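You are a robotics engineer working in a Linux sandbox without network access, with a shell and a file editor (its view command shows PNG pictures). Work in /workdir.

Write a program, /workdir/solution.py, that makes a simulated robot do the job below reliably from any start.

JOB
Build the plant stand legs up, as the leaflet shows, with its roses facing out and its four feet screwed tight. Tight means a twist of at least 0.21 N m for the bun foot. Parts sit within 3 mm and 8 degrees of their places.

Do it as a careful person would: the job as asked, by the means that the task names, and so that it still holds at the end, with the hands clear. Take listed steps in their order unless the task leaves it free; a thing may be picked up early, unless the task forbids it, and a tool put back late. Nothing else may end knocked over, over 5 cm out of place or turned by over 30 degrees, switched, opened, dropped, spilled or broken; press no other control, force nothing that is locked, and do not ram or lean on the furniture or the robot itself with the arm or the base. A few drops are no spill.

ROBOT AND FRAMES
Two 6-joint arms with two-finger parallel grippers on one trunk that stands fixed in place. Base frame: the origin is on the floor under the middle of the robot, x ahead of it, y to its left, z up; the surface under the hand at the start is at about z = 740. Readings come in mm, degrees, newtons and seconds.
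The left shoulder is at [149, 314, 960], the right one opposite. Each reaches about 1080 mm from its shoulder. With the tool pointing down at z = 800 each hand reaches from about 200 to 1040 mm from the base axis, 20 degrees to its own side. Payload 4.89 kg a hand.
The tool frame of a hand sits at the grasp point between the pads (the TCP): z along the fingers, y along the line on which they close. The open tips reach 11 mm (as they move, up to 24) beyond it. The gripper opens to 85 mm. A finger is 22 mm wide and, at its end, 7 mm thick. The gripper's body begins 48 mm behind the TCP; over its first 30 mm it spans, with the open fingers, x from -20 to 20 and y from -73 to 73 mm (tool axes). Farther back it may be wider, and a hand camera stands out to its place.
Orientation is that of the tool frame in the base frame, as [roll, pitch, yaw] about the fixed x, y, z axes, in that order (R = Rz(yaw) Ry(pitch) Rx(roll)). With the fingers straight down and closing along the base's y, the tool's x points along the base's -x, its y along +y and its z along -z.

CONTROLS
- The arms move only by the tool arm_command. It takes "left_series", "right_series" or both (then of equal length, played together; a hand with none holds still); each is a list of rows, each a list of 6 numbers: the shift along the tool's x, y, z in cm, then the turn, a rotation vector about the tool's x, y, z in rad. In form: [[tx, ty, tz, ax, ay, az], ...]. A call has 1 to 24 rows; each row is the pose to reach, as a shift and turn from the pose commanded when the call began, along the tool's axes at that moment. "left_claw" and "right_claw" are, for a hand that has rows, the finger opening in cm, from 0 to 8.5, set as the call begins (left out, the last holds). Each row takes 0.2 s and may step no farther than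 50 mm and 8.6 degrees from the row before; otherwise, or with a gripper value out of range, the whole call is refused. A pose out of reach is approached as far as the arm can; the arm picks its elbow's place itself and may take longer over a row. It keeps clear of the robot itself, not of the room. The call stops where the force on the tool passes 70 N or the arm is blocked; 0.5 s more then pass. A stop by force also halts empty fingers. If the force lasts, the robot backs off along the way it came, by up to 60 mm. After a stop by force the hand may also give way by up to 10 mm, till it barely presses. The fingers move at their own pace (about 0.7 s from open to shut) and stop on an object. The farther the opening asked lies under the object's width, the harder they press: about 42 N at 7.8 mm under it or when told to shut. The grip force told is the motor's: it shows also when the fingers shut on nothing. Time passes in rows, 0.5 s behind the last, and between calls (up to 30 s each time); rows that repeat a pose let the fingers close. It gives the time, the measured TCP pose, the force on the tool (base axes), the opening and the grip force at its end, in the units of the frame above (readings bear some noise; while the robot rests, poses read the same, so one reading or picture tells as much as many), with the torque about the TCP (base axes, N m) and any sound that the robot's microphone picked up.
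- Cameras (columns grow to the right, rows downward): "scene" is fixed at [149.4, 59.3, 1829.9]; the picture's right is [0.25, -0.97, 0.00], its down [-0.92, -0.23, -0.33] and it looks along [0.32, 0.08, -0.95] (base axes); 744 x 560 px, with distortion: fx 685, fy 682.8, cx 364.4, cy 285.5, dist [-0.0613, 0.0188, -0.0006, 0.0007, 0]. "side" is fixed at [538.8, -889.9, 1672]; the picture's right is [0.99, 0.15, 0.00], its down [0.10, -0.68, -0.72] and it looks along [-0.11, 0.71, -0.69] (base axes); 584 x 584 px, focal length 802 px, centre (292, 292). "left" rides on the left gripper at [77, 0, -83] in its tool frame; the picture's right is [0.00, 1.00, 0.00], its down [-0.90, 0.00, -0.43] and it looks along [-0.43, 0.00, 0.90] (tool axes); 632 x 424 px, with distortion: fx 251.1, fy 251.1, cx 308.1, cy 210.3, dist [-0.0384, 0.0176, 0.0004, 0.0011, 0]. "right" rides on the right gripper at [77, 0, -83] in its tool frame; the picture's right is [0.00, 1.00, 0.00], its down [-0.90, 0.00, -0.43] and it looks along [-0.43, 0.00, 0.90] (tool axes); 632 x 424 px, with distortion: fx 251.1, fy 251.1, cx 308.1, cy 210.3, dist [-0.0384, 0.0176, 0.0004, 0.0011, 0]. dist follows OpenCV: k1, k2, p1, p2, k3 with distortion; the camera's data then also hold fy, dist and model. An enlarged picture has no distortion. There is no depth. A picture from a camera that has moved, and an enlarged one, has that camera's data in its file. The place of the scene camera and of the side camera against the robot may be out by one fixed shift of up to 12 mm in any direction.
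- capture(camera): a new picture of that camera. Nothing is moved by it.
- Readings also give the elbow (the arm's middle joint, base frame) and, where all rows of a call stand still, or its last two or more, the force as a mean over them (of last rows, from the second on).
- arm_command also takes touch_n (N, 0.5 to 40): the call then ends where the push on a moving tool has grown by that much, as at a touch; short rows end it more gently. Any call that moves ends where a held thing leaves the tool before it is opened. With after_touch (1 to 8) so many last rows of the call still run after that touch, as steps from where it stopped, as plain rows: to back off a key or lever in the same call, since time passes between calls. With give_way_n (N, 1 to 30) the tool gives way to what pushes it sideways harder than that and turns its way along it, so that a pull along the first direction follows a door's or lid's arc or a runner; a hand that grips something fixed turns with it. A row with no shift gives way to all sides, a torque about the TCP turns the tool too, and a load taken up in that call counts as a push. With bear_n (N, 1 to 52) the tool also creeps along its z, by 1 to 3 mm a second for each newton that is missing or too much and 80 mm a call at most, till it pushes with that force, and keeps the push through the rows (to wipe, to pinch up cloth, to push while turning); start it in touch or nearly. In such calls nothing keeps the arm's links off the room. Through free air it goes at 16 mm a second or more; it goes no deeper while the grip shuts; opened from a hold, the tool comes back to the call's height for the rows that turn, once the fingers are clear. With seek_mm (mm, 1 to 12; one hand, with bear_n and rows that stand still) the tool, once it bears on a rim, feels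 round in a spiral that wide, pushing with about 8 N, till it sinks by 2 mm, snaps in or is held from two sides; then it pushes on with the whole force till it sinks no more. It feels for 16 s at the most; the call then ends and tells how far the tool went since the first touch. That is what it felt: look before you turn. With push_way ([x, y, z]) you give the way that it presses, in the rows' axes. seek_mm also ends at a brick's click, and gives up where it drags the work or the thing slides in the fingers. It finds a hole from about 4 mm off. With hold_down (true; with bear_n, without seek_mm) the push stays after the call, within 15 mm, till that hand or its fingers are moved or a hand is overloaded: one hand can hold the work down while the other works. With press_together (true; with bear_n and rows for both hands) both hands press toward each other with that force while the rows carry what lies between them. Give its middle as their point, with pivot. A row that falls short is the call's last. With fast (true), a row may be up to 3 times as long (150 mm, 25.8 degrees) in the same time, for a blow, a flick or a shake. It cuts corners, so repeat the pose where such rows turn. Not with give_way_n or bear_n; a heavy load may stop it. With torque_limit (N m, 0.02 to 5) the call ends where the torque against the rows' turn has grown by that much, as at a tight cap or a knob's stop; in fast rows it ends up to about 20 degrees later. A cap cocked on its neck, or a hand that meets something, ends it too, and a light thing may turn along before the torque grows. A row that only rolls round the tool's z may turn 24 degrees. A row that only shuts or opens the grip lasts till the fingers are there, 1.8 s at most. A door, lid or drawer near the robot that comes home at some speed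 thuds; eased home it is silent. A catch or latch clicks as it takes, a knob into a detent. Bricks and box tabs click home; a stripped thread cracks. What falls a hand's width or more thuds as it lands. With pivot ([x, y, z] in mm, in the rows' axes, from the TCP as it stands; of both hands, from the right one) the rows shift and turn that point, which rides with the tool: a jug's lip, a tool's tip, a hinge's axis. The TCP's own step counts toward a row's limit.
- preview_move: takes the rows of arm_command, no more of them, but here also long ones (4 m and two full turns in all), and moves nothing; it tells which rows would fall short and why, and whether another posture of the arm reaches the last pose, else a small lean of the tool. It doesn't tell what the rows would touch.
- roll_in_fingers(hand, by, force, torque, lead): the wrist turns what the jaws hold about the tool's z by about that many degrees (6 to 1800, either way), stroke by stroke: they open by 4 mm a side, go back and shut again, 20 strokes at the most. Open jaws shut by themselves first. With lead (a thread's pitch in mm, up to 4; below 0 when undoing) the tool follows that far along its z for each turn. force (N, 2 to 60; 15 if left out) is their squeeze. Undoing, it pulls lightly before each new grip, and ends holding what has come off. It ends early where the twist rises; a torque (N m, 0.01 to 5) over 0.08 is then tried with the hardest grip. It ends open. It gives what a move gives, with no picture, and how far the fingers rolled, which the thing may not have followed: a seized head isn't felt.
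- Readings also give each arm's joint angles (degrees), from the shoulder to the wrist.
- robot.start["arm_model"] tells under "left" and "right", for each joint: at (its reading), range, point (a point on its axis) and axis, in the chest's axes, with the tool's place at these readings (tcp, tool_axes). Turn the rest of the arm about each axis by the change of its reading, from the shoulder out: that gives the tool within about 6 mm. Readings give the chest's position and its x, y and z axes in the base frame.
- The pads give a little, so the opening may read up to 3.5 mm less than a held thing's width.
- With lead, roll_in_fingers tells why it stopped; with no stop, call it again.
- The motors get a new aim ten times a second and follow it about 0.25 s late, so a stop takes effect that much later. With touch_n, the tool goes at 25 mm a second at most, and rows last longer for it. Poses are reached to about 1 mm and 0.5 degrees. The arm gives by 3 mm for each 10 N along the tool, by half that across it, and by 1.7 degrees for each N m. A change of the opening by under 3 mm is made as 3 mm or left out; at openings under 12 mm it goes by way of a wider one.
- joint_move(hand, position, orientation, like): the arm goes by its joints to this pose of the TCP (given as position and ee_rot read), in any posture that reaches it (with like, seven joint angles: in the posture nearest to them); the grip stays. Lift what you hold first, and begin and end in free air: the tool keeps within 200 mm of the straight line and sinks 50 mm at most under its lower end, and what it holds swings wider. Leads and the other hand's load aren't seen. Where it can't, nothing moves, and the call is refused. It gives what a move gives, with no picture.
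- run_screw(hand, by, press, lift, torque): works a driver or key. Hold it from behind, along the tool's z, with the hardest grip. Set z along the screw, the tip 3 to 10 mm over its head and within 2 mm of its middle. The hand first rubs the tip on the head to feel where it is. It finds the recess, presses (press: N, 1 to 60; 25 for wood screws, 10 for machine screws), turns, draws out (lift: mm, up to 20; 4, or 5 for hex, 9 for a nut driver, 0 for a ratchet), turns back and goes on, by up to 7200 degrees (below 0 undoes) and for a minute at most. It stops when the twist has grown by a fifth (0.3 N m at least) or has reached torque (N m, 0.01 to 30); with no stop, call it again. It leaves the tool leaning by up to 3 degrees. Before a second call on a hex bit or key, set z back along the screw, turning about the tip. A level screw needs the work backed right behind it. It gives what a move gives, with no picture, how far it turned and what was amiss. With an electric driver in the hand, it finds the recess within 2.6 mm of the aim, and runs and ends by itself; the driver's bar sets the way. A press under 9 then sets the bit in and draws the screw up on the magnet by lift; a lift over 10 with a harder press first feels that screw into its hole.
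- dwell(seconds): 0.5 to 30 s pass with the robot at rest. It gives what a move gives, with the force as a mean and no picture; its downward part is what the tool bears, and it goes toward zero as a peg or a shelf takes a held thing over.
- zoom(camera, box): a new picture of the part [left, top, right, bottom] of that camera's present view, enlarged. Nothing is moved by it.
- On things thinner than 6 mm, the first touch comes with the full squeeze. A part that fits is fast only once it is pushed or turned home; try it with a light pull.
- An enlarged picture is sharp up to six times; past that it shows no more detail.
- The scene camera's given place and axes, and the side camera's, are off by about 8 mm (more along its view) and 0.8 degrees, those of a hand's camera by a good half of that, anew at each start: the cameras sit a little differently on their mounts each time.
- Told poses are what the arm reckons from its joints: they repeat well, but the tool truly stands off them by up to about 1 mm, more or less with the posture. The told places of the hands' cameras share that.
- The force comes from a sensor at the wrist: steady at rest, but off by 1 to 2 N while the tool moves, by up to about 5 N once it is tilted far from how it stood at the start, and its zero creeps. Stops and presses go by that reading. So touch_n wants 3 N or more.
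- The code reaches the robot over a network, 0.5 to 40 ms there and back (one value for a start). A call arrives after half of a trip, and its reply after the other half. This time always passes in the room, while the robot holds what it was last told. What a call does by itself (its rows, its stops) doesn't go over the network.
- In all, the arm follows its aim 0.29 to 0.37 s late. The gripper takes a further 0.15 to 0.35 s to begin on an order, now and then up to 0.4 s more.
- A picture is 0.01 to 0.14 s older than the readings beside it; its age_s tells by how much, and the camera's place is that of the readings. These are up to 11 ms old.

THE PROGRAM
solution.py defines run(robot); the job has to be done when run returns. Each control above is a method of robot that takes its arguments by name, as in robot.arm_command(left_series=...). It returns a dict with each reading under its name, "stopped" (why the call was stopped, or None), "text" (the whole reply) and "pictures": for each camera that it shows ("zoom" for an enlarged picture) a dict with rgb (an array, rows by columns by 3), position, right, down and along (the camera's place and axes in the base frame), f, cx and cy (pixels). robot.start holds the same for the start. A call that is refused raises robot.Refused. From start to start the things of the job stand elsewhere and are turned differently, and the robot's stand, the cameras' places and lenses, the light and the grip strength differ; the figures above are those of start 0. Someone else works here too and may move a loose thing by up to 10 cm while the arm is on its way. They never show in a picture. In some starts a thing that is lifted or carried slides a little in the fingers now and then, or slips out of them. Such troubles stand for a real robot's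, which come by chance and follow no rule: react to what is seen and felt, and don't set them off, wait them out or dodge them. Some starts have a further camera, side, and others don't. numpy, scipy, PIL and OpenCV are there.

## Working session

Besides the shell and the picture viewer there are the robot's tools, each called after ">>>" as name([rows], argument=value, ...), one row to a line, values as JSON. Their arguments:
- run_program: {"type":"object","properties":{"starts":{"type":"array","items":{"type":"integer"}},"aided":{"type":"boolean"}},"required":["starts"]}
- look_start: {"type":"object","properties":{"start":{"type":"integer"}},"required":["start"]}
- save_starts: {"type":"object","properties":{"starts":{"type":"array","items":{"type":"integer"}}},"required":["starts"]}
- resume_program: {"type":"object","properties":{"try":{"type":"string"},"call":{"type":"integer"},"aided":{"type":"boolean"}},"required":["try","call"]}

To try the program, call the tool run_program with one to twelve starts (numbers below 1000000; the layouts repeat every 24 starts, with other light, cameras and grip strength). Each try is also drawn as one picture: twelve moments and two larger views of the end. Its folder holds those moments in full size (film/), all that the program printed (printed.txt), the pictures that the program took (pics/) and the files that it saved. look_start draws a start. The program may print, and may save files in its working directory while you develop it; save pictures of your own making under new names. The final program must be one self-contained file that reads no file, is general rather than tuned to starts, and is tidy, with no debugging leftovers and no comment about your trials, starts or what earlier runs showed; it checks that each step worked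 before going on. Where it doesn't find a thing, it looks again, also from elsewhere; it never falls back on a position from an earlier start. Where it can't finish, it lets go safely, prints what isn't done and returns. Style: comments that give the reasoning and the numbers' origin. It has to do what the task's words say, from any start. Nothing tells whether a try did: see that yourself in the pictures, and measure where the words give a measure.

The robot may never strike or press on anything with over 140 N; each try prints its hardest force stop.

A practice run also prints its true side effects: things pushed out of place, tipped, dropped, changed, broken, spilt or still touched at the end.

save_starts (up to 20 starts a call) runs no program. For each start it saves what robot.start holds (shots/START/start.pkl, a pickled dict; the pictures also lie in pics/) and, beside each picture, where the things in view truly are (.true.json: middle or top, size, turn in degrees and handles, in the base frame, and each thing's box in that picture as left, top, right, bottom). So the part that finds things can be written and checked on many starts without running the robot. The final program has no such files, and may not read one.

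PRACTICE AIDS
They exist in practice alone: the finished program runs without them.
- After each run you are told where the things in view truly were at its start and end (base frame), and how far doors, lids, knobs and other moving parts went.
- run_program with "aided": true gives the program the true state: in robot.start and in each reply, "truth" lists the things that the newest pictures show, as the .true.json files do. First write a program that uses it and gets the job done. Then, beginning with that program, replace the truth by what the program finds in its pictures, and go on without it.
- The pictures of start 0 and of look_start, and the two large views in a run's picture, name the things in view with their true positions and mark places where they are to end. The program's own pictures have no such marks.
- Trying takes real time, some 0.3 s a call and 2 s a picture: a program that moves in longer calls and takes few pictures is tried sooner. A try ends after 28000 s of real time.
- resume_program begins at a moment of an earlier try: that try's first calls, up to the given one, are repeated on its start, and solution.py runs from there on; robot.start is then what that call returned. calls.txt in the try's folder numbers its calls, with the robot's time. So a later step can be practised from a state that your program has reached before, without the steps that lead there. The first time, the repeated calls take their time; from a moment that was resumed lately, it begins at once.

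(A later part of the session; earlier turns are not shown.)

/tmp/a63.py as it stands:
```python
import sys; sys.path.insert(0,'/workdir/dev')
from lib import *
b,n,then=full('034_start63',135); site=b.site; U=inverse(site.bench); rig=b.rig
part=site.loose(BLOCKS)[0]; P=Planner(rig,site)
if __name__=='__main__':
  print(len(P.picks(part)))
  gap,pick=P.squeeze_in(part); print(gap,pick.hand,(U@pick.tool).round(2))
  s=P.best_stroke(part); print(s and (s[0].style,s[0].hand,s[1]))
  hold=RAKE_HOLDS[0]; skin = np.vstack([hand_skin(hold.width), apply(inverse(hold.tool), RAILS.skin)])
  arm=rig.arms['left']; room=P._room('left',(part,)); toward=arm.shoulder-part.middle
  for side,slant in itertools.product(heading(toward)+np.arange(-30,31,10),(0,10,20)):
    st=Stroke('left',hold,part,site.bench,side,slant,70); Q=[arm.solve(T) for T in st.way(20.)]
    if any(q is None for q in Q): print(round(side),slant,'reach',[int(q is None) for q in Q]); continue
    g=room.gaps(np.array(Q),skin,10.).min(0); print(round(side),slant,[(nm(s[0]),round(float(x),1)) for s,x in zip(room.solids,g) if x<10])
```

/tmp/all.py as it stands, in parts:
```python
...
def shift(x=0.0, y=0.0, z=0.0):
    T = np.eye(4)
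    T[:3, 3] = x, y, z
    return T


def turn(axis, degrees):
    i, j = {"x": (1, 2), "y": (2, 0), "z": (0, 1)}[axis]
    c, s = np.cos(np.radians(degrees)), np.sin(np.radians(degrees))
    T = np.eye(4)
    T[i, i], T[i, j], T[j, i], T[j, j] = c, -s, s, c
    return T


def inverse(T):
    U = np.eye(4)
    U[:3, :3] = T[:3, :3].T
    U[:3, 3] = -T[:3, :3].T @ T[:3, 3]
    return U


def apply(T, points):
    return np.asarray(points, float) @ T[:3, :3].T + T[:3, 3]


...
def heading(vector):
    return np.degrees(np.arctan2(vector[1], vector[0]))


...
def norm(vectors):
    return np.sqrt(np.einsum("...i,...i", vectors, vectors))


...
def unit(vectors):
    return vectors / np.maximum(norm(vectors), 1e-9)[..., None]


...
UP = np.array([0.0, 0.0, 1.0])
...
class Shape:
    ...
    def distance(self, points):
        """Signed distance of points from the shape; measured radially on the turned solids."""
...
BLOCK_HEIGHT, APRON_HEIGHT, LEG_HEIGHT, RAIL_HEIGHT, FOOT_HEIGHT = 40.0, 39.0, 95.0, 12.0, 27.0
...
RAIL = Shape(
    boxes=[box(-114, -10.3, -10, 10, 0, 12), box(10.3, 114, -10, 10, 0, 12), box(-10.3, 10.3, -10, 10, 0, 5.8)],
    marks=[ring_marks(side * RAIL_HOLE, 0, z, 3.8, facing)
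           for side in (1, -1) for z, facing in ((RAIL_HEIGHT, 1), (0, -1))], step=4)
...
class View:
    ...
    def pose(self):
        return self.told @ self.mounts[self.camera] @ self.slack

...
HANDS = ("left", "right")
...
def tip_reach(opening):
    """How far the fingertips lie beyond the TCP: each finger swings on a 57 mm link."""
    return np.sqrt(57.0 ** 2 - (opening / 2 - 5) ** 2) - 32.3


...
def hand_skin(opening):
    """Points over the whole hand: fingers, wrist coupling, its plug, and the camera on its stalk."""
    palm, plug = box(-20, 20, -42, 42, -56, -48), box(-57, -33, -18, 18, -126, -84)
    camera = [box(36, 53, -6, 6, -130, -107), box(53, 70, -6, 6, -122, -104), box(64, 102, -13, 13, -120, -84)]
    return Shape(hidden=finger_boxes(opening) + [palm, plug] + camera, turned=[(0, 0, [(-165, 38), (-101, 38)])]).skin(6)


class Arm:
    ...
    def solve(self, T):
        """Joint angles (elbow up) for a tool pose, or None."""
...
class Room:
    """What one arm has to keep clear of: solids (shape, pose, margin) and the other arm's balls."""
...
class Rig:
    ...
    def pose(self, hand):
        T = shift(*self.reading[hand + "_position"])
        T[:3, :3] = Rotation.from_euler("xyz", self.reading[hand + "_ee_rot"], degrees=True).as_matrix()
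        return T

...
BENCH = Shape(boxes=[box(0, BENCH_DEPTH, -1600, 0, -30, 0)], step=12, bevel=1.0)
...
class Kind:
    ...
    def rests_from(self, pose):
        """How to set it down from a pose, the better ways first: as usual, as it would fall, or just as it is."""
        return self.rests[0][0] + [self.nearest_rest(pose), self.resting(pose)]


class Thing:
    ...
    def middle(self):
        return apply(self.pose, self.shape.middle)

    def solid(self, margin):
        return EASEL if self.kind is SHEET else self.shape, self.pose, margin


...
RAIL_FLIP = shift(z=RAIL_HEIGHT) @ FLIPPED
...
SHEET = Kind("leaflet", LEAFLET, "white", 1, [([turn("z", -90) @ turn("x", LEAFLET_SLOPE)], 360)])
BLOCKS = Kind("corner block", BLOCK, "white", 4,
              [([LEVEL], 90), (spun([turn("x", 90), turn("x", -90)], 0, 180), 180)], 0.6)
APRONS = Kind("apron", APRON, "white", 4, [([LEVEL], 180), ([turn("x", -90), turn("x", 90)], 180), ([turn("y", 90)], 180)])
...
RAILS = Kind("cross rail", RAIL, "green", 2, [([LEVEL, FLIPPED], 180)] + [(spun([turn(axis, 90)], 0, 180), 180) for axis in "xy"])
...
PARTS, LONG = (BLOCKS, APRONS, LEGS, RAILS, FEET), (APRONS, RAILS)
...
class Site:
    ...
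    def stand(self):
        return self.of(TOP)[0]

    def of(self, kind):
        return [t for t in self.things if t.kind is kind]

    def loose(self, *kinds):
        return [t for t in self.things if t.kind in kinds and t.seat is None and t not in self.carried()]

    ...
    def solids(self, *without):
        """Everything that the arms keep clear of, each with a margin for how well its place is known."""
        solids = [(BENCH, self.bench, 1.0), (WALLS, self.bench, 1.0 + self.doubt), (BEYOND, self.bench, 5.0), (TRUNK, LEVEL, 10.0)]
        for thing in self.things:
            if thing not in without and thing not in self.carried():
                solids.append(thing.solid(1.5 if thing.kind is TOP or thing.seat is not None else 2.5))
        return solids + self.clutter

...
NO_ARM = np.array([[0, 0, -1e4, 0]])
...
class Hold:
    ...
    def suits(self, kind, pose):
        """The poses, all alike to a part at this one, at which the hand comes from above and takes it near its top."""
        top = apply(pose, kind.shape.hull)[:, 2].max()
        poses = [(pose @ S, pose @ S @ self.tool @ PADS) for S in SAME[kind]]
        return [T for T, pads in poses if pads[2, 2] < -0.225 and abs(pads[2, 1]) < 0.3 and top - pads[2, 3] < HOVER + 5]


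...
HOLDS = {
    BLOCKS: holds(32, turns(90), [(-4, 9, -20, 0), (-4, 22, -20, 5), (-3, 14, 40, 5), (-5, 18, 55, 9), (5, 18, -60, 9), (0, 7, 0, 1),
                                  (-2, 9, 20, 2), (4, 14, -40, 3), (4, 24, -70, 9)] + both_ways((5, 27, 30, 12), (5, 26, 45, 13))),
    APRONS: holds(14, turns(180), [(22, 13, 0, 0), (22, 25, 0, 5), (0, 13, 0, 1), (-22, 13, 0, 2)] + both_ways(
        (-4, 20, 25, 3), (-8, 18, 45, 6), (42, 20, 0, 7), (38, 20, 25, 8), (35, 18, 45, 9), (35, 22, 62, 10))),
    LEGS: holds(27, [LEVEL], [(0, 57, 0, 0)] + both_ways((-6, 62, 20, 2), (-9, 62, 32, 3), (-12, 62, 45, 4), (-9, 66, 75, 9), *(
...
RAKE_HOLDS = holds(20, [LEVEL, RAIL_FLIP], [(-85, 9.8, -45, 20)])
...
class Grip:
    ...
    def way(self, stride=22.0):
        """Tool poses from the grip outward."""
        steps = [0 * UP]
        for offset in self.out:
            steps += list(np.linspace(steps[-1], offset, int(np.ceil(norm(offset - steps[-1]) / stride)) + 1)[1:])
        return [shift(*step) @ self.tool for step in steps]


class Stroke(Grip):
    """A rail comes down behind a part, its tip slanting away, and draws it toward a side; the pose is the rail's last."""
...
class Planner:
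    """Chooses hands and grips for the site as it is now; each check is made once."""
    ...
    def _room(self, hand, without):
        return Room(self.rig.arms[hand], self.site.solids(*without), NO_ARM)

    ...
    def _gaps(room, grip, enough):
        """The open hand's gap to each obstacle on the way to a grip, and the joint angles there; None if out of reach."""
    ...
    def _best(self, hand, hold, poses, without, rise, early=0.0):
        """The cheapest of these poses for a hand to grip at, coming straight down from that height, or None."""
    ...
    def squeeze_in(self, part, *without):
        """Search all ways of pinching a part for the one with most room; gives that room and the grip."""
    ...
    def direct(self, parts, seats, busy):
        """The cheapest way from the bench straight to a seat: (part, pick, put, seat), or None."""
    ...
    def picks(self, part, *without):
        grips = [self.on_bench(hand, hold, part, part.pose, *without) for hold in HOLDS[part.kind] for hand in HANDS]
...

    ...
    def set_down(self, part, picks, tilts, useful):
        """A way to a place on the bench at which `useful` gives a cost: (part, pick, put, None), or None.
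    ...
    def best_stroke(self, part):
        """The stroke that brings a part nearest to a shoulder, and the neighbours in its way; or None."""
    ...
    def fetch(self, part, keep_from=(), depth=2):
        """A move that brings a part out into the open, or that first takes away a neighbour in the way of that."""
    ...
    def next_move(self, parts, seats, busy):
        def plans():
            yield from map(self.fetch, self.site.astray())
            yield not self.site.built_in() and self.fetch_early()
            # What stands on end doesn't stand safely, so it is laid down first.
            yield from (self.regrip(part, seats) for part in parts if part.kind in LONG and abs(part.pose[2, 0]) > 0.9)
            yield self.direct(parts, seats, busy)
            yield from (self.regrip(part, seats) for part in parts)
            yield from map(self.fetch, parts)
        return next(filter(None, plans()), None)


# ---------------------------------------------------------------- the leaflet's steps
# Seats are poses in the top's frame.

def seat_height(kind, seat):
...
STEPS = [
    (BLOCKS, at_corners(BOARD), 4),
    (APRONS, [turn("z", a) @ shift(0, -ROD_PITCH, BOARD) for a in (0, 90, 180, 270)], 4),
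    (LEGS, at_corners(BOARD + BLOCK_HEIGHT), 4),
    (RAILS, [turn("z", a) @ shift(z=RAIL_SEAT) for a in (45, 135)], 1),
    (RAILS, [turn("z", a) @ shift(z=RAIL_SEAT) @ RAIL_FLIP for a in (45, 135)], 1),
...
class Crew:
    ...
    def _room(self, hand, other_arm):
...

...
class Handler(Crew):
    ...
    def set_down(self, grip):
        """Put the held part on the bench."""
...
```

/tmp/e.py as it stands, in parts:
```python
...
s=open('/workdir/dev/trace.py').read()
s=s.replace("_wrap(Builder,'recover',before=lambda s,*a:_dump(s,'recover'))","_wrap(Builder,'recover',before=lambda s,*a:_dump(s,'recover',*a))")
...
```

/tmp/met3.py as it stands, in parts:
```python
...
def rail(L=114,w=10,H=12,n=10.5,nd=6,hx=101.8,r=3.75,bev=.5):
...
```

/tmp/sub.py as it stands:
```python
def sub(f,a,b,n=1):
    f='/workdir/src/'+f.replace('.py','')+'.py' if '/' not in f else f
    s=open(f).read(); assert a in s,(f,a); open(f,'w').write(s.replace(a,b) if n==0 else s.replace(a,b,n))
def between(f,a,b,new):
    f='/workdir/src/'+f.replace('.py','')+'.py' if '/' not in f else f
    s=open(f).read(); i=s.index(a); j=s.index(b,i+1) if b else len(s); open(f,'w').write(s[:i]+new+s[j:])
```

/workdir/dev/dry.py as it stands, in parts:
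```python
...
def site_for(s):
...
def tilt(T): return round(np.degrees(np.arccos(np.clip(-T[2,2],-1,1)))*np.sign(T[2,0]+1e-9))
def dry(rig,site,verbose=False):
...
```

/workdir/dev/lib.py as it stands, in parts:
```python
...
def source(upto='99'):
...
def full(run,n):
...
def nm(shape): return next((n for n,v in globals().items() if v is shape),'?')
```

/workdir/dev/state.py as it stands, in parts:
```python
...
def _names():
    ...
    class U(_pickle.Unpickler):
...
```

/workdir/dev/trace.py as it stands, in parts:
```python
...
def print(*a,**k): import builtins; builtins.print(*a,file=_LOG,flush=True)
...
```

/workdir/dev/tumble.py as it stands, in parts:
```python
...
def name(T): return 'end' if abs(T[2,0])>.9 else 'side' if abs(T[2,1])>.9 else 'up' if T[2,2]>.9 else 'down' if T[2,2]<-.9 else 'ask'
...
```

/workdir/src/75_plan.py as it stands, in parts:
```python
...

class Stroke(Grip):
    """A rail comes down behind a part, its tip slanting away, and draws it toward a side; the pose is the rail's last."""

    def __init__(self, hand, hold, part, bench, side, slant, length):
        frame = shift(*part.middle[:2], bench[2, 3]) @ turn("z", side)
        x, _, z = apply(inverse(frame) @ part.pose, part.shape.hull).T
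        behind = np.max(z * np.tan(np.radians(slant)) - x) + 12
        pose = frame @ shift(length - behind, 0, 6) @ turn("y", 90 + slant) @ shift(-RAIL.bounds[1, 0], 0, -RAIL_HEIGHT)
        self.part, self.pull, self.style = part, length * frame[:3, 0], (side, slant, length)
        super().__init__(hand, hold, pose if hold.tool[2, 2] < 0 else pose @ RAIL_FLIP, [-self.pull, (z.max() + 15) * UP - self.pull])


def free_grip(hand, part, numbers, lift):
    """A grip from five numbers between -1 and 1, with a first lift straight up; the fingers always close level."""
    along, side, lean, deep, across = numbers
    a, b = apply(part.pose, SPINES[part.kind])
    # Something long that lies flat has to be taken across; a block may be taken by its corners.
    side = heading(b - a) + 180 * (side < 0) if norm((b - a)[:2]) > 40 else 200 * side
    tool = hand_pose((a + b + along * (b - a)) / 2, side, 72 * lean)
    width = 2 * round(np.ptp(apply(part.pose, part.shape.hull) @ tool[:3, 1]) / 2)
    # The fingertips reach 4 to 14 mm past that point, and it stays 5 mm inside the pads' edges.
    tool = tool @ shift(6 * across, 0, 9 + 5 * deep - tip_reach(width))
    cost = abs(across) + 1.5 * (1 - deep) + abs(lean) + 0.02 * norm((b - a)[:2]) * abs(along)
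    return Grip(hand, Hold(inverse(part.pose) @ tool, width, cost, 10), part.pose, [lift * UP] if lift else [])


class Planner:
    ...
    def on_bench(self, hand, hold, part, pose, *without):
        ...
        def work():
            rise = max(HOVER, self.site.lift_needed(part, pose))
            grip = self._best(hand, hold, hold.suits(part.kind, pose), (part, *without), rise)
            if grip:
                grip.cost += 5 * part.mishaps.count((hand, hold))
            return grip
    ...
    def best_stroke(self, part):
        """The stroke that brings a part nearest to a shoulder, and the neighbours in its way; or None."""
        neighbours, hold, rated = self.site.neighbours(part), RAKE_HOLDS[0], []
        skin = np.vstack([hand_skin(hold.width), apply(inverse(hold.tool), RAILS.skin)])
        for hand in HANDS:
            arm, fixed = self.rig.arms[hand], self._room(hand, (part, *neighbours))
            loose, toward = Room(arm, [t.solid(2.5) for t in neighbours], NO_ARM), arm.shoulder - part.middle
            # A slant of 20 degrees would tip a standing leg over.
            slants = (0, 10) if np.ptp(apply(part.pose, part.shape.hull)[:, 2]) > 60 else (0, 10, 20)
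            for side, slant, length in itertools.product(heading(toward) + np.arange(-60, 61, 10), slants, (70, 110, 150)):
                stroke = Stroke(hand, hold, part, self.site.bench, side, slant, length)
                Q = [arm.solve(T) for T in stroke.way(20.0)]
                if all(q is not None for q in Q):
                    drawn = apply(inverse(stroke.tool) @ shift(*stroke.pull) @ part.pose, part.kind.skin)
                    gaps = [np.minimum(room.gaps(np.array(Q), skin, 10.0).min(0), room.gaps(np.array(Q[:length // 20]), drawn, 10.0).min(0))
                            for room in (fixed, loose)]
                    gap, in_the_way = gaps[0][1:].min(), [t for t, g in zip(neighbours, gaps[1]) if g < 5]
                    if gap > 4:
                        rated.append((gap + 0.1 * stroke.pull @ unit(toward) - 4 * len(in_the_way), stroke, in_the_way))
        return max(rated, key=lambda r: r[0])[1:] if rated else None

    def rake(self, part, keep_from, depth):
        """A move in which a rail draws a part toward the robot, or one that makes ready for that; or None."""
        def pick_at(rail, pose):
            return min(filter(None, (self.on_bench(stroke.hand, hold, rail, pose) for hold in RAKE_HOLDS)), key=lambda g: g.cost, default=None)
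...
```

```bash
cd /workdir && python3 - <<'E'
import sys; sys.path.insert(0,'/tmp')
from sub import *
sub('75_plan','''            yield from map(self.fetch, parts)
        return next(filter(None, plans()), None)
''','''            yield from map(self.fetch, parts)

        if parts[0].kind is RAILS:
            # The rail that lies more nearly the right way up is the one for this step.
            parts = [max(parts, key=lambda rail: rail.pose[2, 2] * seats[0][2, 2])]
        return next(filter(None, plans()), None)
''')
E
ls runs/034_start50/state* | tr '\n' ' ' | sed 's/runs.034_start50.//g'; grep -n "TROUBLE\|askew\|survey" runs/034_start50/log.txt | cut -c1-190 | head -20
cat > /tmp/a50.py <<'E'
import sys; sys.path.insert(0,'/workdir/dev')
from lib import *
b,n,then=full('034_start50',int(sys.argv[1])); site=b.site; U=inverse(site.bench); rig=b.rig
P=Planner(rig,site)
for part in site.loose(APRONS):
    print(n,part.askew,(U@part.pose).round(2), apply(inverse(site.stand.pose),part.middle))
    print(len(P.picks(part)))
    gap,pick=P.squeeze_in(part); print(gap,pick.hand,(U@pick.tool).round(2),pick.hold.width,pick.out)
    room=Room(rig.arms[pick.hand],[part.solid(0.)]+site.solids(part),NO_ARM); g=P._gaps(room,pick,12.)[0]
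    print([(nm(s[0]),round(float(x),1)) for s,x in zip(room.solids,g) if x<12])
    for T in part.kind.rests_from(part.pose): print(len(pick.hold.suits(part.kind,T)),P.set_down(part,[pick],[T],lambda p:0) is not None)
    pl=P.fetch(part); print(pl)
E
OMP_NUM_THREADS=1 python3 /tmp/a50.py 334
```

```text
state0024.pkl state0041.pkl state0050.pkl state0072.pkl state0080.pkl state0101.pkl state0110.pkl state0137.pkl state0146.pkl state0165.pkl state0174.pkl state0210.pkl state0218.pkl state0254.pkl state0262.pkl state0298.pkl state0306.pkl state0318.pkl state0334.pkl state0395.pkl state0415.pkl state0417.pkl state0480.pkl state0500.pkl state0502.pkl state0518.pkl state0581.pkl state0583.pkl state0612.pkl state0641.pkl state0693.pkl state0722.pkl 2:  93 c24 survey missing {} clutter 4 top[88] lea[71] boa[70] rac[38] blo[89, 97, 88, 88] apr[84, 83, 83, 86] leg[80, 79, 78, 68] rai[81, 95] foo[93, 97, 96, 94]
127: 715 c306 TROUBLE the apron has slipped out of the fingers
157: 744 c318 NOTE askew at [ 650. -639.  740.] 3 []
158: 744 c318 survey missing {} clutter 4 top[88] lea[71] boa[70] rac[38] blo[] apr[68] leg[80, 79, 78, 68] rai[81, 95] foo[93, 97, 96, 94]
159: 817 c318 TROUBLE no hand can get at a apron
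219: 874 c334 NOTE askew at [ 650. -639.  740.] 5 [('apron', 0.64, array([ 646., -629.,  756.]), 103)]
220: 874 c334 survey missing {} clutter 4 top[88] lea[71] boa[70] rac[38] blo[] apr[64] leg[80, 79, 78, 68] rai[81, 95] foo[93, 97, 96, 94]
221:1003 c334 TROUBLE no hand can get at a apron
269:1058 c350 NOTE askew at [ 650. -639.  740.] 5 []
310:1095 c359 NOTE askew at [ 703. -457.  741.] 5 []
388:1132 c370 NOTE askew at [ 213. -764.  741.] 5 []
436:1157 c379 NOTE askew at [ 288. -826.  741.] 5 []
488:1181 c388 NOTE askew at [  527. -1026.   740.] 5 []
510:1197 c395 survey missing {} clutter 6 top[88] lea[71] boa[70] rac[38] blo[] apr[57] leg[80, 79, 78, 68] rai[81, 75] foo[93, 97, 96, 94]
511:1231 c395 TROUBLE no hand can get at a apron
555:1273 c410 NOTE askew at [  527. -1026.   740.] 5 []
578:1284 c415 NOTE askew at [ 289. -826.  741.] 3 []
579:1284 c415 survey missing {} clutter 5 top[88] lea[71] boa[70] rac[38] blo[] apr[70] leg[80, 79, 78, 68] rai[81, 75] foo[93, 97, 96, 94]
583:1291 c417 TROUBLE the apron is no longer where it was
632:1325 c433 NOTE askew at [ 650. -639.  740.] 5 []
334 True [[   0.13   -0.24   -0.96  320.83]
 [  -0.99    0.     -0.14 -580.52]
 [   0.03    0.97   -0.23   22.09]
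 [   0.      0.      0.      1.  ]] [  81.17 -163.07   15.59]
0
12.0 right [[   0.13   -0.99   -0.02  297.92]
 [  -0.98   -0.13    0.15 -552.49]
 [  -0.15   -0.     -0.99   25.11]
 [   0.      0.      0.      1.  ]] 42 [array([ 0.,  0., 12.]), array([-45.,   0.,  60.])]
[('APRON', 3.6), ('BENCH', 2.0)]
0 False
2 False
1 False
None
```

```bash
cd /workdir && python3 - <<'E'
import sys; sys.path.insert(0,'/tmp')
from sub import *
sub('75_plan','''    # The fingertips reach 4 to 14 mm past that point, and it stays 5 mm inside the pads' edges.
    tool = tool @ shift(6 * across, 0, 9 + 5 * deep - tip_reach(width))
''','''    # The fingertips reach 4 to 14 mm past that point, on a thin flat part 0 to 10; it stays 5 mm inside the pads' edges.
    tool = tool @ shift(6 * across, 0, 9 + 5 * deep - 4 * (part.kind in LONG) - tip_reach(width))
''')
sub('75_plan','''            grip = self._best(hand, hold, hold.suits(part.kind, pose), (part, *without), rise)
''','''            # With an unusual hold the fingertips may meet the bench first; the part then falls the last few millimetres.
            grips = (self._best(hand, hold, hold.suits(part.kind, pose), (part, *without), rise, early)
                     for early in ([0] if hold in HOLDS[part.kind] else [0, 9]))
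            grip = next(filter(None, grips), None)
''')
E
OMP_NUM_THREADS=1 python3 /tmp/a50.py 334 | tail -6; OMP_NUM_THREADS=1 python3 /tmp/a50.py 318;  OMP_NUM_THREADS=1 python3 /tmp/a63.py
```

```text
 [   0.      0.      0.      1.  ]] 42 [array([ 0.,  0., 12.]), array([-45.,   0.,  60.])]
[('APRON', 5.2), ('BENCH', 5.7)]
0 False
2 True
1 True
(<lib.Thing object at 0x7f7a5c87e2b0>, <lib.Grip object at 0x7f7a58dd69d0>, <lib.Grip object at 0x7f7a58dd6c50>, None)
318 False [[  -0.15   -0.      0.99  283.93]
 [   0.99   -0.      0.15 -586.29]
 [   0.      1.      0.     15.98]
 [   0.      0.      0.      1.  ]] [  81.81 -163.26   13.97]
4
12.0 right [[   0.15   -0.99   -0.02  298.6 ]
 [  -0.98   -0.15    0.15 -552.84]
 [  -0.15   -0.     -0.99   28.54]
 [   0.      0.      0.      1.  ]] 40 [array([ 0.,  0., 12.]), array([-45.,   0.,  60.])]
[('APRON', 5.5), ('BENCH', 5.0)]
0 False
2 True
2 True
(<lib.Thing object at 0x7f314e9e22b0>, <lib.Grip object at 0x7f314e970f30>, <lib.Grip object at 0x7f314cf19cd0>, None)
0
-15.246482109659155 left [[   0.84    0.48    0.26  541.42]
 [   0.46   -0.87    0.14 -127.28]
 [   0.29    0.     -0.96   25.09]
 [   0.      0.      0.      1.  ]]
None
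-207 0 [('BENCH', 5.0), ('WALLS', -127.8)]
-207 10 [('BENCH', 5.0), ('WALLS', -149.7)]
-207 20 [('BENCH', 5.0), ('WALLS', -170.5)]
-197 0 [('BENCH', 5.0), ('WALLS', -98.3)]
-197 10 [('BENCH', 5.0), ('WALLS', -113.3)]
-197 20 [('BENCH', 5.0), ('WALLS', -128.1)]
-187 0 [('BENCH', 5.0), ('WALLS', -66.9), ('EASEL', 9.8)]
-187 10 [('BENCH', 5.0), ('WALLS', -74.2)]
-187 20 [('BENCH', 5.0), ('WALLS', -81.8)]
-177 0 [('BENCH', 5.0), ('WALLS', -39.3), ('EASEL', 6.4)]
-177 10 [('BENCH', 5.0), ('WALLS', -38.1)]
-177 20 [('BENCH', 5.0), ('WALLS', -38.1)]
-167 0 [('BENCH', 5.0), ('WALLS', -16.1), ('EASEL', -1.4)]
-167 10 [('BENCH', 5.0), ('WALLS', -6.0), ('EASEL', 8.9)]
-167 20 [('BENCH', 5.0), ('WALLS', 0.7)]
-157 0 [('BENCH', 5.1), ('WALLS', 7.2), ('EASEL', -6.7)]
-157 10 [('BENCH', 5.1), ('EASEL', -0.3)]
-157 20 [('BENCH', 5.1), ('WALLS', 3.9), ('EASEL', 4.8)]
-147 0 [('BENCH', 5.0), ('EASEL', -8.7)]
-147 10 [('BENCH', 5.0), ('EASEL', -9.1)]
-147 20 [('BENCH', 5.0), ('WALLS', 9.1), ('STAND', -13.3), ('EASEL', -4.2)]
```

```bash
cd /workdir && cat src/60_bench.py | head -50; cat > /tmp/pocket.py <<'E'
import sys; sys.path.insert(0,'/workdir/dev')
import dry
G=dry.source.__globals__; globals().update({k:v for k,v in G.items() if not k.startswith('__')})
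for s in range(24):
    rig,site=dry.site_for(s); U=inverse(site.bench)
    kind,seats,n=STEPS[0]
    P=Planner(rig,site)
    plan=P.direct(site.loose(kind),seats,None)
    print(s,'first',plan and apply(U,plan[0].middle)[:2].round(),'all',[apply(U,t.middle)[:2].round().tolist() for t in site.loose(BLOCKS)],'sheet',apply(U,site.of(SHEET)[0].pose[:3,3]).round()[:2],'shoulder',apply(U,rig.arms['left'].shoulder).round()[:2],flush=True)
E
OMP_NUM_THREADS=1 python3 /tmp/pocket.py
```

```text
# ---------------------------------------------------------------- the bench
# Its frame lies at the top's front left corner, x toward the back wall; the top stretches along -y.

TABLE_HEIGHT, BENCH_DEPTH = 740.0, 600.0
KIT_WIDTH = 1000.0      # the stretch of the bench, from its left end, on which parts are looked for
BACK_ROW = 375.0        # leaflets stand behind this line
BENCH = Shape(boxes=[box(0, BENCH_DEPTH, -1600, 0, -30, 0)], step=12, bevel=1.0)
# The left wall stands 3 to 6 mm off the top.
WALLS = Shape(hidden=[box(BENCH_DEPTH, 900, -2500, 300, -800, 1500), box(-1500, 900, 2, 300, -800, 1500)])
# Until the things on the bench are known, all of it counts as filled to the rods' or a leaflet's height.
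UNKNOWN = Shape(hidden=[box(0, BENCH_DEPTH, -1600, 0, 0, ROD_TIP), box(BACK_ROW, BENCH_DEPTH, -1600, 0, 0, 265)])
BEYOND = Shape(hidden=[box(0, BENCH_DEPTH, -1600, -KIT_WIDTH, 0, 120), box(BACK_ROW, BENCH_DEPTH, -1600, -KIT_WIDTH, 0, 265)])


def grid(xs, ys, z=0.0):
    return np.stack(np.broadcast_arrays(xs[:, None], ys[None, :], z), -1)


def kit_area(bench, step=25.0, z=0.0):
    return apply(bench, grid(np.arange(0, BENCH_DEPTH + 1, step), np.arange(-KIT_WIDTH, 1, step), z).reshape(-1, 3))


def ramp(values, low, high):
    return np.clip((values - low) / (high - low), 0, 1)


def tones(rgb):
    """Shade, warmth and greenness as logarithms, in which a change of the light is a mere offset."""
    return np.log(rgb + 8) @ np.array([[1 / 3, 1, -0.5], [1 / 3, 0, 1], [1 / 3, -1, -0.5]], np.float32)


def behind(eye, points, balls):
    """Which points a set of balls hides from the eye; there may be several sets."""
    offset = (balls[..., :3] - eye).astype(np.float32)
    along = offset @ unit(points - eye).astype(np.float32).T
    return np.any(along ** 2 > np.sum(offset ** 2, -1, keepdims=True) - balls[..., 3:] ** 2, -2)


def find_bench(view):
    """Where the top's own colour ends along three sides, with brighter, warmer walls at the left and behind."""
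    rows, columns = view.rgb.shape[:2]
    middle = tones(view.rgb[rows // 4:-rows // 4, columns // 4:-columns // 4]).reshape(-1, 3)
    middle = middle[middle[:, 0] < np.median(middle[:, 0])]
    top = np.median(middle[middle[:, 1] < np.median(middle[:, 1])], 0)

    def search(frames, xs, ys, strictness):
        step = xs[1] - xs[0]
        depth, length, best = round(BENCH_DEPTH / step), int(900 / step), []
0 first [ 124. -254.] all [[271.0, -59.0], [48.0, -568.0], [124.0, -254.0], [67.0, -78.0]] sheet [ 396. -425.] shoulder [-137. -174.]
1 first [  60. -272.] all [[65.0, -392.0], [60.0, -272.0], [61.0, -524.0], [360.0, -436.0]] sheet [ 403. -429.] shoulder [-849. -316.]
2 first [  50. -368.] all [[340.0, -60.0], [63.0, -248.0], [50.0, -368.0], [184.0, -73.0]] sheet [ 395. -422.] shoulder [-852. -251.]
3 first [ 126. -278.] all [[97.0, -123.0], [22.0, -230.0], [165.0, -105.0], [126.0, -278.0]] sheet [ 385. -414.] shoulder [-902. -252.]
4 first [ 107. -333.] all [[55.0, -219.0], [140.0, -202.0], [107.0, -333.0], [61.0, -166.0]] sheet [ 399. -439.] shoulder [-434. -231.]
5 first [  57. -317.] all [[114.0, -251.0], [176.0, -190.0], [55.0, -387.0], [57.0, -317.0]] sheet [ 379. -413.] shoulder [-387. -222.]
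6 first [  72. -371.] all [[475.0, -132.0], [72.0, -371.0], [46.0, -202.0], [190.0, -162.0]] sheet [ 402. -428.] shoulder [-434. -327.]
7 first [  78. -272.] all [[92.0, -55.0], [78.0, -272.0], [192.0, -168.0], [20.0, -314.0]] sheet [ 394. -423.] shoulder [-800. -304.]
8 first [  39. -322.] all [[368.0, -85.0], [158.0, -157.0], [39.0, -322.0], [48.0, -452.0]] sheet [ 381. -416.] shoulder [-436. -178.]
9 first [ 174. -249.] all [[462.0, -57.0], [174.0, -249.0], [113.0, -423.0], [281.0, -96.0]] sheet [ 396. -423.] shoulder [-851. -253.]
10 first [ 195. -237.] all [[337.0, -314.0], [195.0, -237.0], [98.0, -121.0], [176.0, -35.0]] sheet [ 385. -437.] shoulder [-801. -356.]
11 first [  89. -371.] all [[34.0, -231.0], [91.0, -234.0], [89.0, -371.0], [81.0, -313.0]] sheet [ 394. -425.] shoulder [-437. -223.]
12 first [  43. -263.] all [[101.0, -176.0], [43.0, -263.0], [319.0, -64.0], [84.0, -524.0]] sheet [ 396. -426.] shoulder [-434. -375.]
13 first [  45. -470.] all [[183.0, -101.0], [50.0, -182.0], [127.0, -149.0], [45.0, -470.0]] sheet [ 392. -406.] shoulder [-850. -253.]
14 first [ 147. -265.] all [[147.0, -265.0], [225.0, -67.0], [66.0, -278.0], [74.0, -483.0]] sheet [ 395. -442.] shoulder [-435. -323.]
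15 first [ 153. -173.] all [[445.0, -146.0], [92.0, -421.0], [153.0, -173.0], [66.0, -366.0]] sheet [ 383. -399.] shoulder [-436. -177.]
16 first [  89. -244.] all [[191.0, -260.0], [35.0, -241.0], [46.0, -337.0], [89.0, -244.0]] sheet [ 385. -424.] shoulder [-437. -272.]
17 first [  59. -169.] all [[427.0, -69.0], [105.0, -270.0], [337.0, -61.0], [59.0, -169.0]] sheet [ 395. -419.] shoulder [-438. -174.]
18 first [  82. -484.] all [[112.0, -220.0], [164.0, -61.0], [94.0, -307.0], [82.0, -484.0]] sheet [ 396. -425.] shoulder [-385. -175.]
19 first [ 132. -206.] all [[402.0, -152.0], [430.0, -209.0], [263.0, -42.0], [132.0, -206.0]] sheet [ 383. -502.] shoulder [-438. -177.]
20 first [  41. -540.] all [[73.0, -173.0], [25.0, -265.0], [137.0, -224.0], [41.0, -540.0]] sheet [ 397. -422.] shoulder [-384. -268.]
21 first [  38. -506.] all [[38.0, -506.0], [76.0, -112.0], [142.0, -191.0], [91.0, -362.0]] sheet [ 392. -413.] shoulder [-189. -213.]
22 first [  48. -208.] all [[67.0, -35.0], [48.0, -208.0], [62.0, -277.0], [65.0, -489.0]] sheet [ 398. -427.] shoulder [-433. -327.]
23 first [  75. -425.] all [[99.0, -163.0], [132.0, -58.0], [72.0, -99.0], [75.0, -425.0]] sheet [ 394. -420.] shoulder [-337. -370.]
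```

```bash
cd /workdir && python3 - <<'E'
import sys; sys.path.insert(0,'/tmp')
from sub import *
sub('75_plan','''            # A slant of 20 degrees would tip a standing leg over.
            slants = (0, 10) if np.ptp(apply(part.pose, part.shape.hull)[:, 2]) > 60 else (0, 10, 20)
            for side, slant, length in itertools.product(heading(toward) + np.arange(-60, 61, 10), slants, (70, 110, 150)):
                stroke = Stroke(hand, hold, part, self.site.bench, side, slant, length)
                Q = [arm.solve(T) for T in stroke.way(20.0)]
                if all(q is not None for q in Q):
                    drawn = apply(inverse(stroke.tool) @ shift(*stroke.pull) @ part.pose, part.kind.skin)
                    gaps = [np.minimum(room.gaps(np.array(Q), skin, 10.0).min(0), room.gaps(np.array(Q[:length // 20]), drawn, 10.0).min(0))
                            for room in (fixed, loose)]
                    gap, in_the_way = gaps[0][1:].min(), [t for t, g in zip(neighbours, gaps[1]) if g < 5]
                    if gap > 4:
                        rated.append((gap + 0.1 * stroke.pull @ unit(toward) - 4 * len(in_the_way), stroke, in_the_way))
''','''            # A slant of 20 degrees would tip a standing leg over.
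            slants = (0, 10) if np.ptp(apply(part.pose, part.shape.hull)[:, 2]) > 60 else (0, 10, 20, 30)
            for side, slant in itertools.product(heading(toward) + np.arange(-60, 61, 5), slants):
                for length in (45, 75, 110, 150):
                    stroke = Stroke(hand, hold, part, self.site.bench, side, slant, length)
                    Q = [arm.solve(T) for T in stroke.way(20.0)]
                    if any(q is None for q in Q):
                        break
                    drawn = apply(inverse(stroke.tool) @ shift(*stroke.pull) @ part.pose, part.kind.skin)
                    gaps = [np.minimum(room.gaps(np.array(Q), skin, 10.0).min(0), room.gaps(np.array(Q[:length // 20]), drawn, 10.0).min(0))
                            for room in (fixed, loose)]
                    gap, in_the_way = gaps[0][1:].min(), [t for t, g in zip(neighbours, gaps[1]) if g < 5]
                    if gap < 2:
                        break
                    merit = gap + 0.1 * stroke.pull @ unit(toward) - 0.05 * slant - 4 * len(in_the_way)
                    rated.append((merit, stroke, in_the_way))
''')
E
cat > /tmp/pocket2.py <<'E'
import sys; sys.path.insert(0,'/workdir/dev')
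import dry
G=dry.source.__globals__; globals().update({k:v for k,v in G.items() if not k.startswith('__')})
def first(s):
    rig,site=dry.site_for(s); U=inverse(site.bench); kind,seats,n=STEPS[0]
    plan=Planner(rig,site).next_move(site.loose(kind),seats,None)
    return s,plan[0].kind.name,apply(U,plan[0].middle)[:2].round(),plan[3] is None
if __name__=='__main__':
    import multiprocessing as mp
    with mp.Pool(2) as p:
        for l in p.imap(first,range(24)):
            if l[3]: print(l,flush=True)
E
OMP_NUM_THREADS=1 python3 /tmp/pocket2.py; grep -h "moved\|Someone\|someone" runs/03[0-4]_start*/printed.txt | head -5; grep -c "no longer where it was" runs/03[2-4]_start*/log.txt | grep -v ":0"
```

```text
(0, 'corner block', array([ 67., -78.]), True)
(2, 'bun foot', array([ 413., -171.]), True)
(7, 'leg', array([443., -67.]), True)
(9, 'cross rail', array([ 240., -783.]), True)
(10, 'cross rail', array([ 379., -716.]), True)
(13, 'bun foot', array([ 437., -115.]), True)
(15, 'cross rail', array([ 295., -777.]), True)
(17, 'corner block', array([427., -69.]), True)
(23, 'bun foot', array([ 466., -169.]), True)
runs/033_start48/log.txt:4
runs/033_start61/log.txt:2
runs/034_start24/log.txt:4
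runs/034_start50/log.txt:6
runs/034_start59/log.txt:2
runs/034_start63/log.txt:2
```

```bash
cd /workdir && grep -n "TROUBLE\|PLAN\|plan\|survey" runs/034_start63/log.txt | cut -c1-170 | head -14; N=14 python3 dev/brief.py 034 63 | cut -c1-200 | head -20; grep -l "no longer where it was" runs/0[23]*_start*/log.txt | while read f; do echo $f $(grep -m1 "TROUBLE.*no longer where it was" $f | cut -c1-80); done
```

```text
2: 113 c33 survey missing {} clutter 4 top[78] lea[62] boa[79] rac[58] blo[88, 97, 76, 86] apr[82, 84, 90, 80] leg[76, 73, 73, 73] rai[95, 95] foo[93, 100, 100, 100]
5: 262 c36 TROUBLE the corner block is no longer where it was
7: 281 c47 survey missing {} clutter 6 top[78] lea[62] boa[79] rac[58] blo[97, 76, 86, 91] apr[82, 84, 90, 80] leg[76, 73, 73, 73] rai[95, 95] foo[93, 100, 100, 100]
53: 558 c135 TROUBLE no hand can get at a corner block
55: 579 c146 survey missing {} clutter 4 top[78] lea[62] boa[79] rac[58] blo[91] apr[82, 84, 90, 80] leg[76, 73, 73, 73] rai[95, 95] foo[93, 100, 100, 100]
56: 591 c146 TROUBLE no hand can get at a corner block
58: 607 c155 survey missing {} clutter 4 top[78] lea[62] boa[79] rac[58] blo[90] apr[82, 84, 90, 80] leg[76, 73, 73, 73] rai[95, 95] foo[93, 100, 100, 100]
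59: 627 c155 TROUBLE no hand can get at a corner block
61: 645 c164 survey missing {} clutter 6 top[78] lea[62] boa[79] rac[58] blo[91] apr[82, 84, 90, 80] leg[76, 73, 73, 73] rai[95, 95] foo[93, 100, 100, 100]
62: 672 c164 TROUBLE no hand can get at a corner block
64: 693 c173 survey missing {} clutter 5 top[78] lea[62] boa[79] rac[58] blo[90] apr[82, 84, 90, 80] leg[76, 73, 73, 73] rai[95, 95] foo[93, 100, 100, 100]
65: 719 c173 TROUBLE no hand can get at a corner block
67: 741 c182 survey missing {} clutter 4 top[78] lea[62] boa[79] rac[58] blo[92] apr[82, 84, 90, 80] leg[76, 73, 73, 73] rai[95, 95] foo[93, 100, 100, 100]
68: 777 c182 TROUBLE no hand can get at a corner block
== 034_start63
  > c33 corner block [940. 449. 761.] left lean 9 z 16 cost 0.0
    c36 TROUBLE the corner block is no longer where it was
  > c106 corner block [561. 230. 761.] left lean -20 z 9 cost 0.7
    c135 TROUBLE no hand can get at a corner block
    c146 TROUBLE no hand can get at a corner block
    c155 TROUBLE no hand can get at a corner block
    c164 TROUBLE no hand can get at a corner block
    c173 TROUBLE no hand can get at a corner block
    c182 TROUBLE no hand can get at a corner block
    c191 TROUBLE no hand can get at a corner block
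    c200 TROUBLE no hand can get at a corner block
    c209 TROUBLE no hand can get at a corner block
    c218 TROUBLE no hand can get at a corner block
    c227 TROUBLE no hand can get at a corner block
    c236 TROUBLE no hand can get at a corner block
    c245 TROUBLE no hand can get at a corner block
runs/021_start2/log.txt 544 c310 TROUBLE the apron is no longer where it was
runs/021_start3/log.txt 104 c37 TROUBLE the corner block is no longer where it was
runs/023_start24/log.txt 443 c303 TROUBLE the stand is no longer where it was
runs/023_start26/log.txt 182 c130 TROUBLE the stand is no longer where it was
runs/023_start31/log.txt 667 c508 TROUBLE the cross rail is no longer where it was
runs/023_start37/log.txt 1070 c683 TROUBLE the stand is no longer where it was
runs/023_start41/log.txt 185 c107 TROUBLE the stand is no longer where it was
runs/023_start42/log.txt 371 c214 TROUBLE the stand is no longer where it was
runs/023_start45/log.txt 1655 c715 TROUBLE the bun foot is no longer where it was
runs/030_start24/log.txt 772 c533 TROUBLE the apron is no longer where it was
runs/030_start32/log.txt 581 c392 TROUBLE the apron is no longer where it was
runs/030_start39/log.txt 199 c82 TROUBLE the corner block is no longer where it was
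runs/033_start48/log.txt 252 c102 TROUBLE the corner block is no longer where it was
runs/033_start61/log.txt 408 c163 TROUBLE the corner block is no longer where it was
runs/034_start24/log.txt 496 c131 TROUBLE the corner block is no longer where it was
runs/034_start50/log.txt 1291 c417 TROUBLE the apron is no longer where it was
runs/034_start59/log.txt 339 c123 TROUBLE the corner block is no longer where it was
runs/034_start63/log.txt 262 c36 TROUBLE the corner block is no longer where it was
```

```bash
cd /workdir && cat > dev/helper.py <<'E'
"""helper.py layouts  the first part that is picked is moved by 95 mm; can it still be got at?"""
import sys; sys.path.insert(0,'/workdir/dev')
import dry
G=dry.source.__globals__; globals().update({k:v for k,v in G.items() if not k.startswith('__')})
AT={0:(67,-78),2:(413,-171),7:(443,-67),9:(240,-783),10:(379,-716),13:(437,-115),15:(445,-146),17:(427,-69),23:(466,-169)}
def one(a):
    s,ang=a; rig,site=dry.site_for(s); U=inverse(site.bench); t=time.time()
    part=min(site.loose(*PARTS),key=lambda p:norm(apply(U,p.middle)[:2]-AT[s]))
    part.pose=shift(*site.bench[:3,:3]@(95*np.array([np.cos(np.radians(ang)),np.sin(np.radians(ang)),0])))@part.pose
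    p=apply(part.pose,part.kind.skin)
    if min(sh.distance(apply(inverse(T),p)).min() for sh,T,_ in site.solids(part) if sh is not BENCH)<12 or apply(U,p)[:,0].min()<5: return None
    out=[part.kind.name,str(apply(U,part.middle)[:2].round())]
    for k in range(7):
        P=Planner(rig,site)
        if P.picks(part): out.append('ok'); break
        plan=P.fetch(part)
        if not plan: out.append('FAIL gap %.1f'%P.squeeze_in(part)[0]); break
        q,pick,put,seat=plan
        out.append('%s%s%s%d'%(q.kind.name.split()[-1],'T'*(pick.hold not in HOLDS[q.kind]),pick.hand[0],dry.tilt(pick.tool)))
        if isinstance(put,Stroke): out.append('RAKE%s'%np.round(put.style).tolist()); put.part.pose=shift(*put.pull*(1-12/norm(put.pull)))@put.part.pose
        else: q.pose=put.pose
    else: out.append('LOOP')
    return '%d/%d '%a+' '.join(out)+' T=%.0f'%(time.time()-t)
if __name__=='__main__':
    import multiprocessing as mp
    with mp.Pool(2) as p:
        for l in p.imap(one,[(int(s),a) for s in sys.argv[1:] for a in (-45,0,45,90)]):
            if l: print(l,flush=True)
E
OMP_NUM_THREADS=1 timeout 570 python3 dev/helper.py 15 17 2 7 13 23 9 10 0
```

```text
15/0 corner block [ 540. -146.] FAIL gap -28.1 T=25
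15/45 corner block [512. -79.] blockTl37 ok T=11
15/90 corner block [445. -51.] blockTl34 ok T=11
17/-45 corner block [ 494. -137.] raill45 RAKE[-158.0, 0.0, 75.0] blockTl6 ok T=32
17/0 corner block [522. -69.] blockTl36 ok T=12
2/0 bun foot [ 508. -171.] railr0 railr45 RAKE[141.0, 10.0, 110.0] FAIL gap -13.3 T=51
2/45 bun foot [ 480. -104.] railr0 railr45 RAKE[-180.0, 10.0, 110.0] footTr-36 ok T=43
2/90 bun foot [413. -76.] ok T=0
7/-45 leg [ 510. -135.] railr45 RAKE[-198.0, 10.0, 110.0] ok T=13
7/0 leg [538. -67.] FAIL gap -inf T=0
13/0 bun foot [ 532. -115.] railr45 RAKE[163.0, 10.0, 110.0] railr45 RAKE[139.0, 0.0, 45.0] FAIL gap -4.9 T=54
13/45 bun foot [505. -48.] railr45 RAKE[-204.0, 20.0, 45.0] railr45 RAKE[-178.0, 10.0, 110.0] ok T=16
23/0 bun foot [ 561. -169.] FAIL gap -9.2 T=31
23/45 bun foot [ 533. -102.] ok T=0
23/90 bun foot [466. -74.] ok T=0
9/0 cross rail [ 335. -783.] ok T=0
10/0 cross rail [ 474. -716.] ok T=0
```

```bash
cd /workdir && python3 - <<'E'
import sys; sys.path.insert(0,'/tmp')
from sub import *
between('75_plan','class Stroke(Grip):','def free_grip','''class Stroke(Grip):
    """A rail comes down behind a part and draws it toward a side; the pose is the rail's last.

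    The rail's tip slants away from that side, and may be canted across it.
    """

    def __init__(self, hand, hold, part, bench, side, slant, cant, length):
        frame = shift(*part.middle[:2], bench[2, 3]) @ turn("z", side)
        x, _, z = apply(inverse(frame) @ part.pose, part.shape.hull).T
        behind = np.max(z * np.tan(np.radians(slant)) - x) + 12
        tip = frame @ shift(length - behind, -0.3 * cant, 7) @ turn("x", -cant) @ turn("y", 90 + slant)
        pose = tip @ shift(-RAIL.bounds[1, 0], 0, -RAIL_HEIGHT)
        self.part, self.pull, self.style = part, length * frame[:3, 0], (side, slant, cant, length)
        super().__init__(hand, hold, pose if hold.tool[2, 2] < 0 else pose @ RAIL_FLIP, [-self.pull, (z.max() + 15) * UP - self.pull])


''')
sub('75_plan','''            for side, slant in itertools.product(heading(toward) + np.arange(-60, 61, 5), slants):''','''            for style in itertools.product(heading(toward) + np.arange(-60, 61, 6), slants, (0, -12, 12)):''')
sub('75_plan','''Stroke(hand, hold, part, self.site.bench, side, slant, length)''','''Stroke(hand, hold, part, self.site.bench, *style, length)''')
sub('75_plan','''- 0.05 * slant - 4''','''- 0.05 * norm(np.array(style[1:])) - 4''')
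E
sed -i 's/else: q.pose=put.pose/else: q.pose=put.pose\n        out.append(str(apply(U,part.middle)[:2].round()))/' dev/helper.py
OMP_NUM_THREADS=1 timeout 570 python3 dev/helper.py 15 2 13 23
```

```text
15/0 corner block [ 540. -146.] FAIL gap -28.1 T=27
15/45 corner block [512. -79.] blockTl37 [ 100. -705.] ok T=11
15/90 corner block [445. -51.] blockTl34 [ 115. -795.] ok T=12
2/0 bun foot [ 508. -171.] railr0 [ 508. -171.] railr45 RAKE[140.0, 10.0, 0.0, 110.0] [ 411. -180.] footTr-21 [ 415. -810.] ok T=52
2/45 bun foot [ 480. -104.] railr0 [ 480. -104.] railr45 RAKE[-180.0, 10.0, 0.0, 110.0] [ 411. -173.] footTr-36 [ 415. -810.] ok T=48
2/90 bun foot [413. -76.] ok T=0
13/0 bun foot [ 532. -115.] railr45 RAKE[160.0, 10.0, 0.0, 110.0] [ 444. -156.] railr45 RAKE[150.0, 0.0, 0.0, 45.0] [ 412. -164.] footTr26 [ 415. -765.] ok T=44
13/45 bun foot [505. -48.] railr45 RAKE[-191.0, 10.0, 12.0, 150.0] [ 391. -126.] ok T=2
23/0 bun foot [ 561. -169.] FAIL gap -9.2 T=31
23/45 bun foot [ 533. -102.] ok T=0
23/90 bun foot [466. -74.] ok T=0
```

```bash
cd /workdir && cat > /tmp/a63.py <<'E'
import sys; sys.path.insert(0,'/workdir/dev')
from lib import *
b,n,then=full('034_start63',135); site=b.site; U=inverse(site.bench); rig=b.rig
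part=site.loose(BLOCKS)[0]; P=Planner(rig,site)
s=P.best_stroke(part); print(s and (s[0].style,s[0].hand,s[1]))
part.pose=shift(*site.bench[:3,:3]@[0,-17,0])@part.pose
hold=RAKE_HOLDS[0]; skin = np.vstack([hand_skin(hold.width), apply(inverse(hold.tool), RAILS.skin)])
arm=rig.arms['left']; room=P._room('left',(part,)); toward=arm.shoulder-part.middle; R=[]
for side,slant,cant in itertools.product(heading(toward)+np.arange(-60,61,6),(0,10,20,30,40),(0,-12,12,-20,20)):
    st=Stroke('left',hold,part,site.bench,side,slant,cant,45); Q=[arm.solve(T) for T in st.way(20.)]
    if any(q is None for q in Q): continue
    g=room.gaps(np.array(Q),skin,10.).min(0); R.append((g[1:].min(),round(side),slant,cant,[(nm(s[0]),round(float(x),1)) for s,x in zip(room.solids,g) if x<10]))
for r in sorted(R,reverse=True)[:8]: print(r)
E
OMP_NUM_THREADS=1 python3 /tmp/a63.py
```

```text
((np.float64(-141.1210712313293), 10, -12, 45), 'left', [])
(np.float64(10.0), -118, 10, -20, [('BENCH', 2.6)])
(np.float64(10.0), -118, 0, -20, [('BENCH', 2.6)])
(np.float64(10.0), -124, 10, -20, [('BENCH', 2.6)])
(np.float64(10.0), -124, 0, -20, [('BENCH', 2.6)])
(np.float64(10.0), -130, 10, -20, [('BENCH', 2.6)])
(np.float64(10.0), -136, 10, -20, [('BENCH', 2.6)])
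(np.float64(10.0), -136, 0, -12, [('BENCH', 4.0)])
(np.float64(10.0), -142, 10, -12, [('BENCH', 4.0)])
```

```bash
cd /workdir && cat > /tmp/h15.py <<'E'
import sys; sys.path.insert(0,'/workdir/dev')
import dry
G=dry.source.__globals__; globals().update({k:v for k,v in G.items() if not k.startswith('__')})
for s,at in ((15,(445,-146)),(23,(466,-169))):
    rig,site=dry.site_for(s); U=inverse(site.bench)
    part=min(site.loose(*PARTS),key=lambda p:norm(apply(U,p.middle)[:2]-at)); part.pose=shift(*site.bench[:3,:3]@[95,0,0])@part.pose
    P=Planner(rig,site); st=P.best_stroke(part); print(s,st and (st[0].style,st[0].hand,st[1]),heading(site.bench[:3,0]),[(c[0].boxes[0].round().tolist()) for c in site.clutter])
    hold=RAKE_HOLDS[0]; skin = np.vstack([hand_skin(hold.width), apply(inverse(hold.tool), RAILS.skin)])
    for hand in HANDS:
        arm=rig.arms[hand]; room=P._room(hand,(part,)); toward=arm.shoulder-part.middle; R=[]
        for side,slant,cant in itertools.product(heading(toward)+np.arange(-60,61,6),(0,10,20,30),(0,-12,12,-20,20)):
            st=Stroke(hand,hold,part,site.bench,side,slant,cant,45); Q=[arm.solve(T) for T in st.way(20.)]
            if any(q is None for q in Q): continue
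            drawn = apply(inverse(st.tool) @ shift(*st.pull) @ part.pose, part.kind.skin)
            g=np.minimum(room.gaps(np.array(Q),skin,10.).min(0),room.gaps(np.array(Q[:2]),drawn,10.).min(0)); R.append((g[1:].min(),round(side),slant,cant,[(nm(s[0]),round(float(x),1)) for s,x in zip(room.solids,g) if x<10]))
        for r in sorted(R,reverse=True)[:4]: print(hand,r)
E
OMP_NUM_THREADS=1 python3 /tmp/h15.py
```

```text
15 None -0.10953461633390175 [[[70.0, -1000.0, 0.0], [126.0, -958.0, 65.0]], [[162.0, -1000.0, 0.0], [212.0, -954.0, 65.0]], [[252.0, -1000.0, 0.0], [298.0, -942.0, 65.0]], [[400.0, -1000.0, 0.0], [588.0, -896.0, 265.0]]]
left (np.float64(1.2873322908844784), -154, 20, -12, [('BENCH', -1.0), ('WALLS', 2.6), ('EASEL', 1.3)])
left (np.float64(1.1959626088412278), -160, 20, 0, [('BENCH', -1.0), ('WALLS', 1.2), ('EASEL', 3.6)])
left (np.float64(-0.5479790793265238), -166, 20, 0, [('BENCH', -1.0), ('WALLS', -0.5), ('EASEL', 8.6)])
left (np.float64(-1.8871076352334444), -154, 20, 0, [('BENCH', -1.0), ('WALLS', 3.7), ('STAND', 4.3), ('EASEL', -1.9)])
23 None -0.014589338812094286 [[[66.0, -1000.0, 0.0], [120.0, -954.0, 65.0]], [[159.0, -1000.0, 0.0], [212.0, -949.0, 65.0]], [[252.0, -996.0, 0.0], [294.0, -940.0, 65.0]], [[400.0, -1000.0, 0.0], [597.0, -894.0, 265.0]]]
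left (np.float64(-2.8628640224865194), -149, 0, -12, [('BENCH', -1.0), ('WALLS', -2.9), ('EASEL', -1.5)])
left (np.float64(-3.506437844956281), -155, 0, -12, [('BENCH', -1.0), ('WALLS', -3.5), ('EASEL', 2.7)])
left (np.float64(-3.517796512355858), -161, 0, -12, [('BENCH', -1.0), ('WALLS', -3.5), ('EASEL', 7.0)])
left (np.float64(-3.890196098380102), -149, 0, -20, [('BENCH', -1.0), ('WALLS', -3.9), ('EASEL', -1.5)])
```

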